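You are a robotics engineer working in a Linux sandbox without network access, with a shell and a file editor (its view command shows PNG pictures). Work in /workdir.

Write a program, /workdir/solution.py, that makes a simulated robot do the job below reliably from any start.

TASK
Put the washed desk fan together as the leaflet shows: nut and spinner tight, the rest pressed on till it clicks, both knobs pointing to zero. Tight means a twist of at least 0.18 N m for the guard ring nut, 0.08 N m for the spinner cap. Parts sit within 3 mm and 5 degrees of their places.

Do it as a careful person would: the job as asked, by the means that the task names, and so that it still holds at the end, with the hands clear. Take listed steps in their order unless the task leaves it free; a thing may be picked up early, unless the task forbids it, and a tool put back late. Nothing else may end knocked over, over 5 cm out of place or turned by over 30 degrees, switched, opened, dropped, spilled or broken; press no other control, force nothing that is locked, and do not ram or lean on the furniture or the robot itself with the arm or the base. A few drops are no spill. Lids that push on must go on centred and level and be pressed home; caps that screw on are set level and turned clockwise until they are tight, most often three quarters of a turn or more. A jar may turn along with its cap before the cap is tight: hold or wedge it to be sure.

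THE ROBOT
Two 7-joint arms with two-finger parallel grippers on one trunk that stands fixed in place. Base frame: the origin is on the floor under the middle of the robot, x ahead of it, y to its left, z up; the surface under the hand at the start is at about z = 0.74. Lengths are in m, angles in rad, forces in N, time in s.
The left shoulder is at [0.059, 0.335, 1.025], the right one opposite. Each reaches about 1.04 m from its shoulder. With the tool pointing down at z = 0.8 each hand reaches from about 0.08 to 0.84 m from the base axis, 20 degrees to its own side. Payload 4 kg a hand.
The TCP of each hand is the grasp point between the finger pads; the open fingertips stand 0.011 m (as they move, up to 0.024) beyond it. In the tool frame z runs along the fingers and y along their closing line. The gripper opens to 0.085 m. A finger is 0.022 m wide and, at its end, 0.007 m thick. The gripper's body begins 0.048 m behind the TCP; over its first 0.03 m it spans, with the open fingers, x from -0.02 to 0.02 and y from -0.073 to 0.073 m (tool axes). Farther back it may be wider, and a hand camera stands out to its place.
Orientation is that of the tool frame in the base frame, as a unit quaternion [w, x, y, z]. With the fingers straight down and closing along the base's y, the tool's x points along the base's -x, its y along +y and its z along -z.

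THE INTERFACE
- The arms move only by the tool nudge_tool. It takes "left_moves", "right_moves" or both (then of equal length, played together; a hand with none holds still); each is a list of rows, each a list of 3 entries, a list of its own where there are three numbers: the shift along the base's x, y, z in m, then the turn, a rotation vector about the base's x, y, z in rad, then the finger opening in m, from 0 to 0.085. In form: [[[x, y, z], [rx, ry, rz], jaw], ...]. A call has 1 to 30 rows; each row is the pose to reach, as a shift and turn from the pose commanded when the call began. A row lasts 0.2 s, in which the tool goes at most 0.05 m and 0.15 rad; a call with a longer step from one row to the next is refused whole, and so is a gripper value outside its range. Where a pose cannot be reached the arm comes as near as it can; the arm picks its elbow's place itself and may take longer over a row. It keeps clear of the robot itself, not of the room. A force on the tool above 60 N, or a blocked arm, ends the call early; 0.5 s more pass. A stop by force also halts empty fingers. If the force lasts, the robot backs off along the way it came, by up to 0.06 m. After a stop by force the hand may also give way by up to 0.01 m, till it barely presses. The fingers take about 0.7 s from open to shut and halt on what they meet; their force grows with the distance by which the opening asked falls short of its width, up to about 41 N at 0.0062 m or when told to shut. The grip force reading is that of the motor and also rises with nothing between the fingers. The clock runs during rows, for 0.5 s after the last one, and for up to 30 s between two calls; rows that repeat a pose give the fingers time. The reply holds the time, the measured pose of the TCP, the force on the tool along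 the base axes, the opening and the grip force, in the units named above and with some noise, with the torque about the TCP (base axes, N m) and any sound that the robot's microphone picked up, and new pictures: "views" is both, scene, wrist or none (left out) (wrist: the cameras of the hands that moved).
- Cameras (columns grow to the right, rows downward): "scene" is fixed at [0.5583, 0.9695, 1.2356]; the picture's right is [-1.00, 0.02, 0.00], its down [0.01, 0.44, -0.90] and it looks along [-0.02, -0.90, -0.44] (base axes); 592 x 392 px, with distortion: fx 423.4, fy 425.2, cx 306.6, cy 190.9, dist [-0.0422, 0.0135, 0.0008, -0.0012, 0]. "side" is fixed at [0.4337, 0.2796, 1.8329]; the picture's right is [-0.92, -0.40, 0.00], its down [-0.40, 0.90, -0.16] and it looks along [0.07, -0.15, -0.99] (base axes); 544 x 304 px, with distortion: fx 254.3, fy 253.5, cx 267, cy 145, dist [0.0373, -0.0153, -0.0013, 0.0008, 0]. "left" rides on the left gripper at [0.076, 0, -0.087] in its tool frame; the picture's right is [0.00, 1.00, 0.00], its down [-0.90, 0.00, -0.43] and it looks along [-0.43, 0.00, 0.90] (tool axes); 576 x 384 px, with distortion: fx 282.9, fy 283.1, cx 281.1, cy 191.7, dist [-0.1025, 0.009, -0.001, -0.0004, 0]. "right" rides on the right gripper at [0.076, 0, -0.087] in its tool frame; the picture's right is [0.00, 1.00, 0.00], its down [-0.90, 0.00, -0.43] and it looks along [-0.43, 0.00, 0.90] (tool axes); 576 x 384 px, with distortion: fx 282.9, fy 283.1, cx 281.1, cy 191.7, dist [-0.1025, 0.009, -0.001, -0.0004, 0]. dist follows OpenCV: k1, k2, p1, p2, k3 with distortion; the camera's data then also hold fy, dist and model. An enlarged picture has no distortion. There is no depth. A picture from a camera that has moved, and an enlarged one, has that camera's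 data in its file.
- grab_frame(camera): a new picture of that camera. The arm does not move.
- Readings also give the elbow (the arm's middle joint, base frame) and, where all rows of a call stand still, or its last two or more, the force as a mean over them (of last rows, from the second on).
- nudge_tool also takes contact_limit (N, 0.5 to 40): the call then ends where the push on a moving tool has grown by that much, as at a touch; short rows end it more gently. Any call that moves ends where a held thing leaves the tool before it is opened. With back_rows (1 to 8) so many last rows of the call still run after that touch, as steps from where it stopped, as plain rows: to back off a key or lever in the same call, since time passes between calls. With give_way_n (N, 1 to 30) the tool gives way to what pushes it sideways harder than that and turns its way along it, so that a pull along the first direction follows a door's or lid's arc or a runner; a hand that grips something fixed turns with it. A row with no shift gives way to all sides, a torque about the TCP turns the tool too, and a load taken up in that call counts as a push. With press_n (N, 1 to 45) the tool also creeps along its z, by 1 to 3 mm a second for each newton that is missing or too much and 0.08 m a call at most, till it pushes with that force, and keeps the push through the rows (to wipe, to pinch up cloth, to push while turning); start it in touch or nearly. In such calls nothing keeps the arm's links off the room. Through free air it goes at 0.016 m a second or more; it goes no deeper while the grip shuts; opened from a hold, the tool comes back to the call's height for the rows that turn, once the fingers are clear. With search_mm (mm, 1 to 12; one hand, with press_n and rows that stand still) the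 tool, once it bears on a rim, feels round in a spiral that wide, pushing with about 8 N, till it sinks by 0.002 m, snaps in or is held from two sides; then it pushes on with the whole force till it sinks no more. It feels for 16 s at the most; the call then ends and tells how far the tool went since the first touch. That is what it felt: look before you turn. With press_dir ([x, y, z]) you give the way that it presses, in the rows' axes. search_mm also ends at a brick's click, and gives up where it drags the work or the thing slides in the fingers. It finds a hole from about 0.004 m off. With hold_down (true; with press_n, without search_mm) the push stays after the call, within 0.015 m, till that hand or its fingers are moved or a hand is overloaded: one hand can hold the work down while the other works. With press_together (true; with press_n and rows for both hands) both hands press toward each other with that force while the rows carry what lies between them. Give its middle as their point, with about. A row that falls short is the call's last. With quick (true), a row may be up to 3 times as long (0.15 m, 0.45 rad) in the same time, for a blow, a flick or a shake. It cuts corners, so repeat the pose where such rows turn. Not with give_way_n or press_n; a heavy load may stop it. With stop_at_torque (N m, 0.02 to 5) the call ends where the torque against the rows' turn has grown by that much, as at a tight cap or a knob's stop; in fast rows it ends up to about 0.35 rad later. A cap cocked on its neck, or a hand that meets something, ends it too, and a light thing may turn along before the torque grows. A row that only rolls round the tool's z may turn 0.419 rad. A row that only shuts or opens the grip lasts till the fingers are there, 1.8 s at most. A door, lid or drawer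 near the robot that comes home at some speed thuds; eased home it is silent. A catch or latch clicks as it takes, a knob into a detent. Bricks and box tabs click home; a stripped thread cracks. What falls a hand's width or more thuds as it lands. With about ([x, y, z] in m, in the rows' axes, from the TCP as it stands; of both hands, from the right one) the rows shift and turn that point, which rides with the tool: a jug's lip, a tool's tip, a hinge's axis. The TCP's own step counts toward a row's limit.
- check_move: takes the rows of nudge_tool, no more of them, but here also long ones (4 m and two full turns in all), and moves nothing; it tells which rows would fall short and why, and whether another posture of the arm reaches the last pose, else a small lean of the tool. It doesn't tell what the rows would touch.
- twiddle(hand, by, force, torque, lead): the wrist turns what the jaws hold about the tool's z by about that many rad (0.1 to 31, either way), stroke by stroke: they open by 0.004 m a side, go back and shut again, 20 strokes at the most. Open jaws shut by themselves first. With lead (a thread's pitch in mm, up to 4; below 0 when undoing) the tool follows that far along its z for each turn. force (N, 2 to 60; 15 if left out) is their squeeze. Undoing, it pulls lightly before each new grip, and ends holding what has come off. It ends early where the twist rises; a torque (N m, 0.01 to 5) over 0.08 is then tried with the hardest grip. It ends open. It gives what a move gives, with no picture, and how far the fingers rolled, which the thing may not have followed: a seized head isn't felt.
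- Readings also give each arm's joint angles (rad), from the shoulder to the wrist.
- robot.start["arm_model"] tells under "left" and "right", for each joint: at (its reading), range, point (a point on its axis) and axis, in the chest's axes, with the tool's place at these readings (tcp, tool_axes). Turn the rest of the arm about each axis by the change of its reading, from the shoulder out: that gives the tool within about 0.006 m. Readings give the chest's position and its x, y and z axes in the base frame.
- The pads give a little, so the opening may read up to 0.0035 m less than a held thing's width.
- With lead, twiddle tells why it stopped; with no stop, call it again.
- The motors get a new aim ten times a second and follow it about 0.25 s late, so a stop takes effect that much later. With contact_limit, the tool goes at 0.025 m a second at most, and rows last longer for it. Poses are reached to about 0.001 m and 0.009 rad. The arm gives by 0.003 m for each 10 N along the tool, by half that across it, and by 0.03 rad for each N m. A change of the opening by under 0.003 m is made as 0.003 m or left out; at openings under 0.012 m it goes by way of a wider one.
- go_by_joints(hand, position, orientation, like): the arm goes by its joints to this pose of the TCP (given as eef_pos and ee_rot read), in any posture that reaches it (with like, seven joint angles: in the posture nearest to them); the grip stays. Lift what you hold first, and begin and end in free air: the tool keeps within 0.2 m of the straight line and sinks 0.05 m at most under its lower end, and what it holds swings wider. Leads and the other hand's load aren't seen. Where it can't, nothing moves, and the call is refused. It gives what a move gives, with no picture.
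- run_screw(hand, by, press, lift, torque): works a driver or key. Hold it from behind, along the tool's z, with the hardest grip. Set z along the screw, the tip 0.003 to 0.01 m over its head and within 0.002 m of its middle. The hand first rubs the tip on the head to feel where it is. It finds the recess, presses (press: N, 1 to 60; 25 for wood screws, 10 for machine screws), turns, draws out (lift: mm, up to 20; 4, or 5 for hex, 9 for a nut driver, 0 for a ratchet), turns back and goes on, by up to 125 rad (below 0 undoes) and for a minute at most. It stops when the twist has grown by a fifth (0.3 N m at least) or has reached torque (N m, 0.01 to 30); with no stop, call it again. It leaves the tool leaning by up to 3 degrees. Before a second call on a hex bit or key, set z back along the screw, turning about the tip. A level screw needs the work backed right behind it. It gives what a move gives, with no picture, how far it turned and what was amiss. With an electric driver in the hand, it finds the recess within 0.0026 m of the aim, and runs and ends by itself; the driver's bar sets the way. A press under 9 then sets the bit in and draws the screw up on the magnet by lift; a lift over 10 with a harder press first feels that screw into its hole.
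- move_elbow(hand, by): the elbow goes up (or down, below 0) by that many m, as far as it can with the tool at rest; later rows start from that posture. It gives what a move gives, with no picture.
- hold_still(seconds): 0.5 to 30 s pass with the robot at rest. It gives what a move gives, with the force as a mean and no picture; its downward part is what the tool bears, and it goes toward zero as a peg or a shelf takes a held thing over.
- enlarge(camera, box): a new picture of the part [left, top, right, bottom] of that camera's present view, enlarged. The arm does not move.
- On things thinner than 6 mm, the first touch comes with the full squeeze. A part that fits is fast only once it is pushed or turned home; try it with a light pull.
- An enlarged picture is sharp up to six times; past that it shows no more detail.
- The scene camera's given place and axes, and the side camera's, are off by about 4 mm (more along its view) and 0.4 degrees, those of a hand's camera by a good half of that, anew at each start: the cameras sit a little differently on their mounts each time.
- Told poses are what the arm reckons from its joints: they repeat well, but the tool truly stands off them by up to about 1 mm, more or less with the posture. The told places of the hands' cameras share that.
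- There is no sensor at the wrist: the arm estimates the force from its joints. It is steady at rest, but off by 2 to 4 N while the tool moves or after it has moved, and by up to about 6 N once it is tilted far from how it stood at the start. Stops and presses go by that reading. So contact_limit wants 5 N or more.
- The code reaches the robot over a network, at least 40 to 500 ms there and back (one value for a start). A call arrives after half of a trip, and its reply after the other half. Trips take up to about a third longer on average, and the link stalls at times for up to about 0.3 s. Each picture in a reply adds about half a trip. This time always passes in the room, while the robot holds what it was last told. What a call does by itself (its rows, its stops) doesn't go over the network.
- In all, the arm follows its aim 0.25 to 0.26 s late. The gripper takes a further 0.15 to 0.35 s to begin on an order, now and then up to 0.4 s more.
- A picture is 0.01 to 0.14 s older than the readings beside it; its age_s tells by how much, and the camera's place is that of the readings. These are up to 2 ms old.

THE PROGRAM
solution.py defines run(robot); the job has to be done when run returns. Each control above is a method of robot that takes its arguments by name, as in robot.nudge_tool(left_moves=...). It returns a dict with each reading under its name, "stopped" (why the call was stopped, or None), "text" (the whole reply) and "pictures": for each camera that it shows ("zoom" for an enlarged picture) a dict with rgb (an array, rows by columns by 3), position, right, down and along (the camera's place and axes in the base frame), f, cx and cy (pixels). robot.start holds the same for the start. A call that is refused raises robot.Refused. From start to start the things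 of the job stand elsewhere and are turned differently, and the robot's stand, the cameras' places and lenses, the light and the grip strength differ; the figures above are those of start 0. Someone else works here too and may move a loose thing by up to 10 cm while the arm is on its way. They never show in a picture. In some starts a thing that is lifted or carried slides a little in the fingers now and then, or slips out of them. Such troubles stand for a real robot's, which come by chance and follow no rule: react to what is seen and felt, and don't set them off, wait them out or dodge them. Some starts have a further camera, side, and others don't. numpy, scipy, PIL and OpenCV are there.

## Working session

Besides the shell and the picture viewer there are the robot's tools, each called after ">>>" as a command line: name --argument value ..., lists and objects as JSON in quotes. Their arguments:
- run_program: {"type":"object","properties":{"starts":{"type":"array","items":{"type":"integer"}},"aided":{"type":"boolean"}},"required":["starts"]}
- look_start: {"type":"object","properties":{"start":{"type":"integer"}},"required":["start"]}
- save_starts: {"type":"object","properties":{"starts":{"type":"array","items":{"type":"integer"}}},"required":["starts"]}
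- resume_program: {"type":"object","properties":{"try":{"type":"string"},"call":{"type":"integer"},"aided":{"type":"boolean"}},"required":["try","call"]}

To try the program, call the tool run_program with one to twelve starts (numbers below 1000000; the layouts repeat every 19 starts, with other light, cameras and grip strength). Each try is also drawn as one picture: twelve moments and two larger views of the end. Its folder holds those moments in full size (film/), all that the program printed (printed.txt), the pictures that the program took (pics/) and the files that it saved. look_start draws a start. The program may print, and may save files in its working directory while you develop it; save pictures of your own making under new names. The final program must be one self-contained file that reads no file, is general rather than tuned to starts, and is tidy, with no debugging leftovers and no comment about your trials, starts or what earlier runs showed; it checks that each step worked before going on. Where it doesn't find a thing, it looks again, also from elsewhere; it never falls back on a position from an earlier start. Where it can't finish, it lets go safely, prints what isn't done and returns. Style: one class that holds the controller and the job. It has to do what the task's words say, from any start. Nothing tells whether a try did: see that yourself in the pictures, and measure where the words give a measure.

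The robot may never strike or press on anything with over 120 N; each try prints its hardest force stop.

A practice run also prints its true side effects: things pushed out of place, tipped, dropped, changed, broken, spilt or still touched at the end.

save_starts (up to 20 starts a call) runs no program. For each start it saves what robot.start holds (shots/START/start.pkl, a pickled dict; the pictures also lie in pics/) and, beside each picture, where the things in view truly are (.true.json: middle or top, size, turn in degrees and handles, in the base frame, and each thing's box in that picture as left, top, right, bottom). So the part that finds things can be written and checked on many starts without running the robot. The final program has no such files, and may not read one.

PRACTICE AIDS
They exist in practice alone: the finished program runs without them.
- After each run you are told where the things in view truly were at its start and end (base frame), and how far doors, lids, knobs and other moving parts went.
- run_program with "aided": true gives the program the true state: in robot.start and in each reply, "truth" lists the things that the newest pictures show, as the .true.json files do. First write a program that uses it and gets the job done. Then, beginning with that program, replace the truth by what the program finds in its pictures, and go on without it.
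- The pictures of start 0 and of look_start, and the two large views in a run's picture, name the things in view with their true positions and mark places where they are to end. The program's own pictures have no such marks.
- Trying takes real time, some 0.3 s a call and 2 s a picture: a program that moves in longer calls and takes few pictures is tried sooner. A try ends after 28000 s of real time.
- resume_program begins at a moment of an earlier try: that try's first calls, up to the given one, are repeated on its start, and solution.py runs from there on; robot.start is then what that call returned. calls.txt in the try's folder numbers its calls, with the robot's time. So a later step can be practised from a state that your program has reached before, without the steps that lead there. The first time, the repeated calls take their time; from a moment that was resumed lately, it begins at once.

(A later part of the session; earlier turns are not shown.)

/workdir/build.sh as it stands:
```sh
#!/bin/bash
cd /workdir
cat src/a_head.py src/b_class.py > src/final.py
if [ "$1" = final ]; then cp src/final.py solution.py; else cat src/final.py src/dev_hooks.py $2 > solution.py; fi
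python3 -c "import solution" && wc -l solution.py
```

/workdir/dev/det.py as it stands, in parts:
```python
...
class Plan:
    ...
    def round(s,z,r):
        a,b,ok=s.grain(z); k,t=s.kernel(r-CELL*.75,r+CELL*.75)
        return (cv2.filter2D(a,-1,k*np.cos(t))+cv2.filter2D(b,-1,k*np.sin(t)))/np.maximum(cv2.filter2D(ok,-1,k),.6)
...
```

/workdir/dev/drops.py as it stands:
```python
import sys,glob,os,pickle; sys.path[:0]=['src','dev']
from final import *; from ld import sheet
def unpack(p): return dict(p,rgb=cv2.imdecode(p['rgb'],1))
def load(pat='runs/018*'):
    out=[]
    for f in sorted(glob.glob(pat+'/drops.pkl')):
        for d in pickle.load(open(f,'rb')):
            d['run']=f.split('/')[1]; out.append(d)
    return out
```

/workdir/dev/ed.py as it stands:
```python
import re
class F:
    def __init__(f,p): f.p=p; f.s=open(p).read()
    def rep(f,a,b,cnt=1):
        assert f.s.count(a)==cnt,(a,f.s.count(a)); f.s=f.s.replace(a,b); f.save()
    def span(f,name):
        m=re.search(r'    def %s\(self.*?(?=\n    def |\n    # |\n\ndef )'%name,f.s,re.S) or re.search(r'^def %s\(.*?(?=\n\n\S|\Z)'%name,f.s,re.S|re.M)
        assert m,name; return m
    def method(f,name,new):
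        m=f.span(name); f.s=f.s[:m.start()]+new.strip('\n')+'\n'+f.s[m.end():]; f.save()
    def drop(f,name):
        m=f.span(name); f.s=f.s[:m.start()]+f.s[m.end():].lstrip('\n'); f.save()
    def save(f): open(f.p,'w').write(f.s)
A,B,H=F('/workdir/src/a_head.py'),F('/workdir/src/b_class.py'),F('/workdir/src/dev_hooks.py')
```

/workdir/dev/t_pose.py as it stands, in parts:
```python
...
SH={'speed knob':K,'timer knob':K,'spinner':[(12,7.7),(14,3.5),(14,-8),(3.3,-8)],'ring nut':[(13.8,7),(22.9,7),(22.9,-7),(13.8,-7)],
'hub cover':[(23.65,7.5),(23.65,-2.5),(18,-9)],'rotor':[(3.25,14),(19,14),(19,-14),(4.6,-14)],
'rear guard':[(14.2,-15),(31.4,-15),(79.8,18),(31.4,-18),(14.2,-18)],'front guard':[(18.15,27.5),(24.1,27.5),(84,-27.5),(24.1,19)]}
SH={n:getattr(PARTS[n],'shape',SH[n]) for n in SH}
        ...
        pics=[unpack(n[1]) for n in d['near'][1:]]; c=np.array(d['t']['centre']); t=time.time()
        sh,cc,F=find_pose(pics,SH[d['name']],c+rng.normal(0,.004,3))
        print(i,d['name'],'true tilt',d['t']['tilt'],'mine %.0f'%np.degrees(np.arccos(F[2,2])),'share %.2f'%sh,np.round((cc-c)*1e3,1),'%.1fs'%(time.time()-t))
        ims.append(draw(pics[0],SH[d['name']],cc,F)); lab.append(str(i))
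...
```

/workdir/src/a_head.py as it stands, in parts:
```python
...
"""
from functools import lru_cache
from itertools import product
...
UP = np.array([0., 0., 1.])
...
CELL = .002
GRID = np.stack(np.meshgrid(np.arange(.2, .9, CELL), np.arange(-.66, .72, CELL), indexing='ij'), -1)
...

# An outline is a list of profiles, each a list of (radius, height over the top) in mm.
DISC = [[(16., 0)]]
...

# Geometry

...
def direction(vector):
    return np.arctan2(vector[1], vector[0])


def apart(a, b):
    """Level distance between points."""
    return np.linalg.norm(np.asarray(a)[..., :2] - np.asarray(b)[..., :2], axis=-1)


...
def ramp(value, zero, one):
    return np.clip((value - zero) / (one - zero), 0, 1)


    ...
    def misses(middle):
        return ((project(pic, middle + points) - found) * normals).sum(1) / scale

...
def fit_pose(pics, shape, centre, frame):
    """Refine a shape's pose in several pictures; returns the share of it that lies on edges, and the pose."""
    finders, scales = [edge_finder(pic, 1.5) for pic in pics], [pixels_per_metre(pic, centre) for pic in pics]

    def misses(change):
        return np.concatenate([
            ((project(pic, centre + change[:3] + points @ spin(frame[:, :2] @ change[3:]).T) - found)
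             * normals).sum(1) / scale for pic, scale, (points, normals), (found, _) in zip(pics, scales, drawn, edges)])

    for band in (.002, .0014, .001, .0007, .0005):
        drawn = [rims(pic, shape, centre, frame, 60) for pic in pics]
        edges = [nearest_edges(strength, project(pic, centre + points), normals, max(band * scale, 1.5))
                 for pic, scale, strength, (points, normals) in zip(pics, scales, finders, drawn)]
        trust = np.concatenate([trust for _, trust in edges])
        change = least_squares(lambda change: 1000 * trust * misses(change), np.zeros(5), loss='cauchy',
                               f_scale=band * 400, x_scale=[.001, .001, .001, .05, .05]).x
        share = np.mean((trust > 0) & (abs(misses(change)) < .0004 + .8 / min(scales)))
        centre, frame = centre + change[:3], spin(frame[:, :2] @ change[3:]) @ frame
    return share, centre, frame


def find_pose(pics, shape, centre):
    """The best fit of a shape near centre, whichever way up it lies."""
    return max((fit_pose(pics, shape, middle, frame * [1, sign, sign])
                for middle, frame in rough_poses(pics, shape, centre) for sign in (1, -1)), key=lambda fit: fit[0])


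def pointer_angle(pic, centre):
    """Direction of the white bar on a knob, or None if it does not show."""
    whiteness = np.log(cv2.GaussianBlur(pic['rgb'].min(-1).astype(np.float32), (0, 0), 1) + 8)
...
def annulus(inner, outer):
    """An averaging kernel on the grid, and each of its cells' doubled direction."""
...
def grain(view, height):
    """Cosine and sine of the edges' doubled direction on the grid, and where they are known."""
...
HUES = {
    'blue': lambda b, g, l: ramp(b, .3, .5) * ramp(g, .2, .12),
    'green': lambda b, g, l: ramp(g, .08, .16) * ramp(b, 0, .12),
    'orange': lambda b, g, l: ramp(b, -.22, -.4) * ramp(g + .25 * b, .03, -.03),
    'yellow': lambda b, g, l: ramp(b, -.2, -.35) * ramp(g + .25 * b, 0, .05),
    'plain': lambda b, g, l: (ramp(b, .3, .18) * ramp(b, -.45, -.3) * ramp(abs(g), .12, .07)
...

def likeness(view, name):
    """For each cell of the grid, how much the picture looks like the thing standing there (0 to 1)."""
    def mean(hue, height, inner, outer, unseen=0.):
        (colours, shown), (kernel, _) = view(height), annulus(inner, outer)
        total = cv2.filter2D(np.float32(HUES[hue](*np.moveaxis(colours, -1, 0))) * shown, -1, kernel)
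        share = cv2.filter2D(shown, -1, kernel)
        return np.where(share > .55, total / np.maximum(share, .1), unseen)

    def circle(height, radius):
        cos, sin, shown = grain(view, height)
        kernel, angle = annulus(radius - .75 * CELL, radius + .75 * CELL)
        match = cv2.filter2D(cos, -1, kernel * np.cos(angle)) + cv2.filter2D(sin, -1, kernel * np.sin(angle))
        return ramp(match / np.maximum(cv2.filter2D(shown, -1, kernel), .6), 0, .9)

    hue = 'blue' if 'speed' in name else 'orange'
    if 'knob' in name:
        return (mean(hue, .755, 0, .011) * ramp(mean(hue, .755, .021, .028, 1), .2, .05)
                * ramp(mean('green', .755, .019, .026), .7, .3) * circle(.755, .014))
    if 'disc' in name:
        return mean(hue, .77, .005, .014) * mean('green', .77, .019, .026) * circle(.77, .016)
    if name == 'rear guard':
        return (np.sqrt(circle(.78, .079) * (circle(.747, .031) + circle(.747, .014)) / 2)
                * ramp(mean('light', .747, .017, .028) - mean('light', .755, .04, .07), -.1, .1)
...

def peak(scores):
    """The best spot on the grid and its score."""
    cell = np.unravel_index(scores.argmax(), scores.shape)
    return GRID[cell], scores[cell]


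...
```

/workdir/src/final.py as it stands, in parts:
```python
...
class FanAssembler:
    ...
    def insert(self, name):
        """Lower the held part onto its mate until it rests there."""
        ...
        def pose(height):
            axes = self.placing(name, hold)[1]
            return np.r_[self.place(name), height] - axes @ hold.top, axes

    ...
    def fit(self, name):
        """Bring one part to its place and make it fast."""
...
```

View /tmp/m.png

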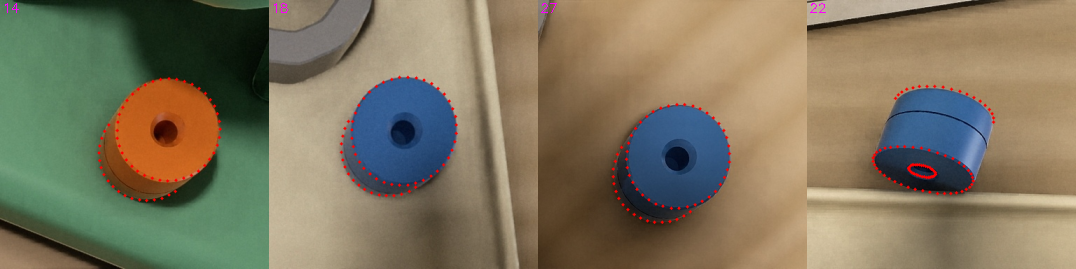

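```bash
cd /workdir && cat > /tmp/e.py <<'E'
import sys,re; sys.path.insert(0,'dev')
from ed import *
a=A.s.index("# An outline is a list"); b=A.s.index("# Geometry")
A.s=A.s[:a]+'''# An outline is what shows of an upright thing from above: profiles of (radius, height over its top).
# A shape is a part's whole section from top to underside: (radius, height over its middle). Both in mm.
DISC = [[(16., 0)]]
SET_KNOB = [[(13., 0), (13.6, -.5), (13.75, -1.5), (16., -17)]]
BOSS = [[(13.3, 0)], [(7., 4)], [(3., 42)]]
KNOB = dict(
    height=.017, radius=.014, width=.0277, tips=.004, entry=.796, rest=.787, seat=.787, fix='press',
    outline=[[(13., 0), (13.6, -.5), (13.75, -1.5), (13.85, -16.5)]],
    shape=[(13.6, 8), (13.9, -8.5), (4.7, -8.5), (3.2, -7.3)])

# In the leaflet's order. The fingertips grip `tips` over a part's underside, at `offset` from its
# axis; `flipped` tells the grip when it lies upside down. Its top stands at `entry` as it meets its
# mate, at `rest` once on it, and at `seat` when home. Its round `face` shows its `hue`.
PARTS = {name: SimpleNamespace(**{'offset': 0, 'aside': 0, 'face': spec['radius'], 'flipped': {}, **spec})
         for name, spec in {
    'speed knob': dict(KNOB, hue='blue'),
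    'timer knob': dict(KNOB, hue='orange'),
    'rear guard': dict(
        height=.036, radius=.08, width=.004, tips=.025, entry=.924, rest=.906, seat=.906, fix='lay',
        hue='plain', face=.0314, offset=.0785,
        outline=[[(14.2, -33.1)], [(31.4, -33.1)], [(79.85, 0)]],
        shape=[(14.2, -15), (31.4, -15), (80, 18), (31.4, -18), (14.2, -18)]),
    'ring nut': dict(
        height=.014, radius=.023, width=.0458, tips=.003, entry=.902, rest=.893, seat=.887, fix='screw',
        hue='plain', torque=.2,
        outline=[[(22.9, 0), (22.9, -14)], [(13.8, 0)]],
        shape=[(13.8, 7), (22.9, 7), (22.9, -7), (13.8, -7)]),
    'rotor': dict(
        height=.028, radius=.065, width=.038, tips=.019, entry=.958, rest=.920, seat=.920, fix='lay',
        hue='blue', face=.019, aside=.1, flipped=dict(tips=.022),
        outline=[[(19., 0)], [(3.25, 0)]],
        shape=[(3.25, 14), (19, 14), (65.5, -6), (19, -14), (3.3, -13)]),
    'spinner': dict(
        height=.016, radius=.014, width=.0278, tips=.003, entry=.946, rest=.939, seat=.936, fix='screw',
        hue='plain', torque=.125,
        outline=[[(12., -.3), (14.03, -4.5), (14., -16)]],
        shape=[(12, 7.7), (14, 3), (14, -8), (3.3, -7.5)]),
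    'front guard': dict(
        height=.055, radius=.084, width=.0482, tips=.0465, entry=.961, rest=.9545, seat=.9545, fix='press',
        hue='green', face=.024, aside=.1, flipped=dict(width=.004, tips=.045, offset=.082),
        outline=[[(24.1, 0)], [(18.15, 0)]],
        shape=[(18.15, 27.5), (24.1, 27.5), (83.8, -15), (83.8, -27.5), (23.8, 12.5)]),
    'hub cover': dict(
        height=.018, radius=.024, width=.0476, tips=.007, entry=.9725, rest=.966, seat=.966, fix='press',
        hue='yellow', flipped=dict(tips=.003),
        outline=[[(23.65, -2), (23.65, -11.5)]],
        shape=[(23.65, 7.5), (23.65, -3), (18, -9)]),
}.items()}


'''+A.s[b:]; A.save()
A.rep('''    """Refine a shape's pose in several pictures; returns the share of it that lies on edges, and the pose."""''','''    """Refine a shape's pose in several pictures; returns which of its points lie on edges, and the pose."""''')
A.rep('''        share = np.mean((trust > 0) & (abs(misses(change)) < .0004 + .8 / min(scales)))''','''        hits = (trust > 0) & (abs(misses(change)) < .0004 + .8 / min(scales))''')
A.rep('return share, centre, frame','return hits, centre, frame')
A.method('find_pose','''
def find_pose(pics, shape, centre):
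    """The middle and the top's direction of a shape near centre, and the share of it that lies on edges."""
    fits = [fit_pose(pics, shape, middle, frame * [1, sign, sign])
            for middle, frame in rough_poses(pics, shape, centre) for sign in (1, -1)]
    hits, middle, frame = max(fits, key=lambda fit: np.sum(fit[0] - .45))
    return middle, frame[:, 2], hits.mean()
''')
E
python3 /tmp/e.py; ./build.sh; python3 - <<'E'
s=open('/workdir/dev/t_pose.py').read()
s=s.replace("sh,cc,F=find_pose(pics,SH[d['name']],c+rng.normal(0,.004,3))","cc,up,sh=find_pose(pics,SH[d['name']],c+rng.normal(0,.004,3)); F=Rotation.align_vectors([up],[UP])[0].as_matrix()")
open('/workdir/dev/t_pose.py','w').write(s)
E
python3 dev/t_pose.py | awk '{print}' | cut -c1-70 | sed 's/true tilt//' | paste - - 
```

```text
1269 solution.py
0 speed knob  0 mine 1 share 0.98 [ 0.1 -0.   0.1] 8.2s	1 timer knob  84 mine 83 share 0.81 [-1.5 13.4 -2.8] 8.5s
2 ring nut  27 mine 26 share 0.94 [ 0.9 -0.3 -0.3] 4.3s	3 speed knob  0 mine 1 share 0.97 [-0.  -0.6  1.2] 9.3s
4 timer knob  0 mine 1 share 0.95 [ 0.1 -0.3  0.2] 9.6s	5 rear guard  0 mine 0 share 0.89 [0.  0.3 0.1] 5.3s
6 speed knob  0 mine 1 share 0.96 [-0.6 -0.3 -0.3] 9.3s	7 timer knob  0 mine 2 share 0.97 [-0.   0.3 -0.4] 8.7s
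8 ring nut  4 mine 177 share 0.95 [-0.   0.7 -0.6] 4.7s	9 rotor  180 mine 178 share 0.86 [ 0.4  0.3 -0.8] 5.6s
10 speed knob  0 mine 1 share 0.97 [-0.3  0.6  0.3] 8.1s	11 timer knob  0 mine 1 share 0.93 [ 0.1  0.3 -0.3] 8.9s
12 ring nut  0 mine 1 share 0.92 [-0.4  0.6  0.2] 4.7s	13 speed knob  0 mine 1 share 1.00 [-0.3  0.1  0.2] 9.0s
14 timer knob  180 mine 178 share 0.65 [ 0.3 -0.7  0.6] 8.6s	15 ring nut  14 mine 14 share 0.88 [-0.  -0.1 -0.1] 6.0s
16 spinner  180 mine 179 share 0.96 [-0.3  0.1 -0.4] 8.6s	18 speed knob  180 mine 178 share 0.97 [-1.4 -0.2  1.2] 8.9s
19 timer knob  0 mine 175 share 0.70 [-0.6  0.5 -0.6] 9.3s	20 ring nut  0 mine 179 share 0.90 [-1.1  0.6 -0.5] 5.5s
21 spinner  0 mine 1 share 0.80 [-1.1  0.6  0.5] 8.4s	22 speed knob  89 mine 88 share 0.78 [ 0.3  1.  -0.1] 9.1s
24 ring nut  0 mine 179 share 0.99 [ 0.3  0.9 -0.8] 5.9s	25 spinner  180 mine 180 share 0.99 [-0.1  0.7  0.1] 8.1s
26 front guard  180 mine 180 share 1.00 [ 0.1  1.1 -0.7] 6.1s	27 speed knob  180 mine 179 share 0.97 [-1.2 -1.2  0.8] 8.8s
28 timer knob  0 mine 1 share 0.95 [ 0.   0.1 -0.5] 8.5s	29 ring nut  0 mine 0 share 0.97 [-1.1 -1.3 -0.5] 6.2s
30 spinner  0 mine 2 share 0.77 [-0.1  0.3 -1. ] 7.8s	31 hub cover  15 mine 18 share 1.00 [ 0.3 -0.4 -1.6] 4.4s
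```

```bash
cd /workdir && cat > /tmp/e.py <<'E'
import sys,re; sys.path.insert(0,'dev')
from ed import *
A.rep("(13.9, -8.5), (4.7, -8.5), (3.2, -7.3)]","(13.9, -8.5), (3.2, -7.6)]")
A.rep('''    hits, middle, frame = max(fits, key=lambda fit: np.sum(fit[0] - .45))''','''    par = .7 * max(fit[0].mean() for fit in fits)
    hits, middle, frame = max(fits, key=lambda fit: np.sum(fit[0] - par))''')
E
python3 /tmp/e.py; ./build.sh; cat > /tmp/t3.py <<'E'
import sys; sys.path.insert(0,'dev')
from t_pose import *
D=load(); rng=np.random.default_rng(1)
for i in (1,1,22,19,14,30):
    d=D[i]; pics=[unpack(n[1]) for n in d['near'][1:]]; c=np.array(d['t']['centre']); S=SH[d['name']]; o=[]
    for m,F in rough_poses(pics,S,c+rng.normal(0,.004,3)):
        for sg in (1,-1):
            h,cc,G=fit_pose(pics,S,m,F*[1,sg,sg]); o.append('%.0fmm %.0f/%.0f %.2f n%d'%(np.linalg.norm(cc-c)*1e3,np.degrees(np.arccos(G[2,2])),np.degrees(direction(G[:,2])),h.mean(),len(h)))
    print(i,d['t']['tilt'],' | '.join(o))
E
python3 /tmp/t3.py
```

```text
1270 solution.py
1 84 1mm 83/-47 0.81 n385 | 2mm 102/132 0.71 n326 | 3mm 10/80 0.55 n260 | 4mm 168/-94 0.64 n430 | 6mm 17/-42 0.53 n261 | 3mm 158/146 0.62 n433 | 1mm 83/-47 0.81 n387 | 1mm 96/133 0.81 n327
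1 84 1mm 83/-47 0.80 n385 | 2mm 103/132 0.73 n326 | 1mm 83/-47 0.81 n387 | 1mm 96/133 0.81 n327 | 3mm 10/79 0.56 n259 | 4mm 169/-96 0.64 n431 | 3mm 54/-45 0.64 n267 | 2mm 125/135 0.54 n444
22 89 1mm 88/-17 0.89 n387 | 1mm 92/164 0.83 n327 | 1mm 92/164 0.83 n326 | 1mm 87/-17 0.89 n387 | 1mm 92/164 0.85 n327 | 1mm 88/-17 0.88 n386 | 1mm 32/142 0.62 n253 | 3mm 161/-72 0.48 n439
19 0 1mm 4/121 0.89 n264 | 1mm 175/-70 0.75 n439 | 1mm 3/124 0.90 n264 | 1mm 171/-12 0.75 n439 | 1mm 3/122 0.92 n264 | 1mm 174/-38 0.76 n438 | 1mm 4/133 0.81 n263 | 1mm 175/-16 0.71 n439
14 180 1mm 177/-25 0.67 n440 | 2mm 2/153 0.67 n263 | 2mm 2/153 0.67 n263 | 1mm 177/-26 0.67 n440 | 1mm 177/-18 0.68 n439 | 2mm 2/150 0.67 n264 | 1mm 177/-15 0.68 n440 | 2mm 2/149 0.67 n264
30 0 1mm 3/-51 0.75 n391 | 6mm 176/109 0.49 n403 | 3mm 12/103 0.59 n416 | 6mm 177/118 0.48 n386 | 1mm 3/-67 0.73 n410 | 6mm 175/105 0.49 n408 | 1mm 3/-60 0.76 n394 | 6mm 176/108 0.49 n409
```

```bash
cd /workdir && cat > /tmp/e.py <<'E'
import sys,re; sys.path.insert(0,'dev')
from ed import *
A.rep("hits = (trust > 0) & (abs(misses(change)) < .0004 + .8 / min(scales))","hits = trust ** 2 * (abs(misses(change)) < .0004 + .8 / min(scales))")
A.rep("returns which of its points lie on edges, and the pose","returns how strong an edge each point has, and the pose")
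# generic likeness
a=A.s.index("def likeness("); b=A.s.index("    hue = 'blue' if")
A.s=A.s[:a]+'''def ring_mean(view, hue, height, inner, outer, unseen=0.):
    """The mean of a hue over a ring about each cell of the grid."""
    (colours, shown), (kernel, _) = view(height), annulus(inner, outer)
    total = cv2.filter2D(np.float32(HUES[hue](*np.moveaxis(colours, -1, 0))) * shown, -1, kernel)
    share = cv2.filter2D(shown, -1, kernel)
    return np.where(share > .55, total / np.maximum(share, .1), unseen)


def roundness(view, height, radius):
    """How much of a circle about each cell of the grid lies on edges (0 to 1)."""
    cos, sin, shown = grain(view, height)
    kernel, angle = annulus(radius - .75 * CELL, radius + .75 * CELL)
    match = cv2.filter2D(cos, -1, kernel * np.cos(angle)) + cv2.filter2D(sin, -1, kernel * np.sin(angle))
    return ramp(match / np.maximum(cv2.filter2D(shown, -1, kernel), .6), 0, .9)


def likeness(view, name):
    """For each cell of the grid, how much the picture looks like the thing standing there (0 to 1)."""
    mean, circle = partial(ring_mean, view), partial(roundness, view)
'''+A.s[b:]; A.save()
A.rep('import lru_cache','import lru_cache, partial')
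A.rep('''def peak(''','''def stray_likeness(pics, part, heights):
    """For each height and cell, how much all the pictures look like the part lying there in any way."""
    scores = np.zeros((len(heights), *GRID.shape[:2]))
    counts = np.zeros_like(scores)
    for view, (level, height) in product(map(plan_view, pics), enumerate(heights)):
        face = ring_mean(view, part.hue, height, .6 * part.face, .8 * part.face, -1)
        scores[level] += np.maximum(face, 0) * roundness(view, height, part.face)
        counts[level] += face >= 0
    return scores / np.maximum(counts, 2)


def peak(''')
E
python3 /tmp/e.py; ./build.sh; python3 dev/t_pose.py 1 14 19 21 22 30 9 26 5 2| cut -c1-70 | sed 's/true tilt//' | paste - - 
cat > dev/t_stray.py <<'E'
import sys,time; sys.path.insert(0,'dev')
from drops import *
D=load()
for i,d in enumerate(D):
    if i in (17,23): continue
    P=PARTS[d['name']]; c=np.array(d['t']['centre']); H=np.r_[.757,.785,np.arange(.885,.97,.02)]; t=time.time()
    S=stray_likeness([unpack(p) for p in d['after']],P,H)*((H[:,None,None]<.85)|(apart(GRID,d['axis'])<.09))*(GRID[...,0]<max(t[0][0] for t in d['trays'])+.158+.1)
    o=[]
    for k in range(5):
        l,a,b=np.unravel_index(S.argmax(),S.shape); p=np.r_[GRID[a,b],H[l]]
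        near=min(d['truth'].values(),key=lambda t:apart(t['centre'],p)); 
        o.append('*%.2f %s'%(S.max(),np.round((p-c)*1e3)) if apart(p,c)<.02 else '%.2f %s'%(S.max(),near['name'].split()[-1][:5]+('' if apart(near['centre'],p)<.02 else '~')))
        S[:,apart(GRID,p)<.022]=0
    print(i,d['name'],d['t']['tilt'],' | '.join(o))
print(time.time()-t)
E
python3 dev/t_stray.py
```

```text
1286 solution.py
1 timer knob  84 mine 83 share 0.67 [ 0.9  0.4 -0.1] 7.4s	14 timer knob  180 mine 177 share 0.61 [ 0.5 -0.7  0.4] 5.9s
19 timer knob  0 mine 3 share 0.83 [-0.8  0.4  0.7] 6.0s	21 spinner  0 mine 1 share 0.59 [-1.1  0.6  0.6] 8.2s
22 speed knob  89 mine 87 share 0.75 [0.3 1.1 0. ] 5.7s	30 spinner  0 mine 2 share 0.44 [-0.1  0.3 -1.1] 7.1s
9 rotor  180 mine 180 share 0.76 [ 0.9  0.5 -0.7] 7.0s	26 front guard  180 mine 180 share 0.83 [ 0.   1.1 -0.8] 6.0s
5 rear guard  0 mine 0 share 0.65 [0.  0.3 0.1] 6.9s	2 ring nut  27 mine 26 share 0.62 [ 0.9 -0.3 -0.3] 4.6s
0 speed knob 0 *0.77 [-1.  0.  5.] | 0.44 rotor~ | 0.42 rotor~ | 0.40 rotor~ | 0.40 base~
1 timer knob 84 *0.73 [1. 0. 3.] | 0.68 knob~ | 0.47 base~ | 0.36 base~ | 0.24 knob~
2 ring nut 27 *0.68 [ 1. -1. -5.] | 0.50 base | 0.47 nut~ | 0.42 cap | 0.40 guard~
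3 speed knob 0 *0.79 [ 1. -1.  7.] | 0.46 rotor~ | 0.46 rotor~ | 0.44 rotor~ | 0.44 rotor~
4 timer knob 0 0.94 stand~ | *0.77 [-1. -2.  9.] | 0.44 stand~ | 0.36 guard~ | 0.36 guard~
5 rear guard 0 0.47 nut | 0.43 guard~ | 0.41 guard~ | 0.41 guard~ | *0.40 [-1. -6. -3.]
6 speed knob 0 *0.78 [0. 4. 5.] | 0.56 rotor~ | 0.55 rotor~ | 0.51 rotor~ | 0.50 rotor~
7 timer knob 0 *0.69 [ 2. -2.  5.] | 0.20 knob~ | 0.18 knob~ | 0.17 guard~ | 0.15 guard~
8 ring nut 4 0.48 cap | *0.47 [1. 2. 4.] | 0.47 guard~ | 0.36 cover~ | 0.35 guard~
9 rotor 180 0.71 knob | 0.56 rotor~ | 0.54 rotor~ | 0.47 rotor~ | 0.46 rotor~
10 speed knob 0 *0.82 [0. 1. 5.] | 0.48 base~ | 0.47 rotor~ | 0.47 knob~ | 0.46 rotor~
11 timer knob 0 *0.66 [ 1. -2.  5.] | 0.45 guard~ | 0.43 guard~ | 0.42 guard~ | 0.37 guard~
12 ring nut 0 0.63 cap | 0.47 guard~ | *0.45 [-11.  -9.  -1.] | 0.42 guard~ | 0.39 guard~
13 speed knob 0 *0.90 [ 1. -1.  5.] | 0.67 base~ | 0.63 rotor~ | 0.55 rotor~ | 0.53 rotor
14 timer knob 180 0.66 stand~ | *0.54 [ 0. -3.  7.] | 0.35 guard~ | 0.32 base~ | 0.31 base~
15 ring nut 14 *0.52 [ 0. -1. -5.] | 0.40 cap | 0.37 guard~ | 0.37 guard~ | 0.36 cap~
16 spinner 180 *0.98 [-1.  0.  5.] | 0.42 guard~ | 0.40 cap~ | 0.39 knob~ | 0.38 guard~
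18 speed knob 180 *0.92 [ 1. -2.  5.] | 0.55 leafl~ | 0.53 base~ | 0.49 rotor~ | 0.49 rotor~
19 timer knob 0 *0.69 [0. 1. 7.] | 0.62 base~ | 0.30 guard~ | 0.28 guard~ | 0.25 guard~
20 ring nut 0 *0.59 [-2. -4. -1.] | 0.51 base~ | 0.47 guard~ | 0.45 base~ | 0.39 guard~
21 spinner 0 0.50 guard~ | 0.45 guard~ | 0.44 guard~ | 0.37 guard~ | 0.35 guard~
22 speed knob 89 *0.92 [0. 0. 3.] | 0.56 base~ | 0.53 knob~ | 0.53 rotor~ | 0.47 rotor~
24 ring nut 0 *0.74 [-1.  3. 10.] | 0.50 guard | 0.46 knob~ | 0.45 cap | 0.45 guard~
25 spinner 180 *0.98 [0. 0. 9.] | 0.56 nut | 0.50 cap~ | 0.43 cap~ | 0.40 guard~
26 front guard 180 *0.99 [  0.   2. -14.] | 0.41 guard~ | 0.27 guard~ | 0.26 rotor~ | 0.26 guard~
27 speed knob 180 *0.91 [ 1. -2.  9.] | 0.64 base~ | 0.56 rotor~ | 0.55 rotor~ | 0.50 rotor
28 timer knob 0 *0.62 [ 1. -3.  7.] | 0.60 knob~ | 0.57 knob~ | 0.36 knob~ | 0.26 knob~
29 ring nut 0 *0.81 [ 1. -3. 10.] | 0.47 guard | 0.46 guard~ | 0.45 guard~ | 0.43 rotor~
30 spinner 0 *0.47 [ 0. -1.  5.] | 0.41 nut | 0.41 nut~ | 0.36 guard~ | 0.35 leafl~
31 hub cover 15 *0.99 [ 1. -1.  2.] | 0.42 rotor~ | 0.36 rotor~ | 0.33 nut~ | 0.32 nut~
2.8226585388183594
```

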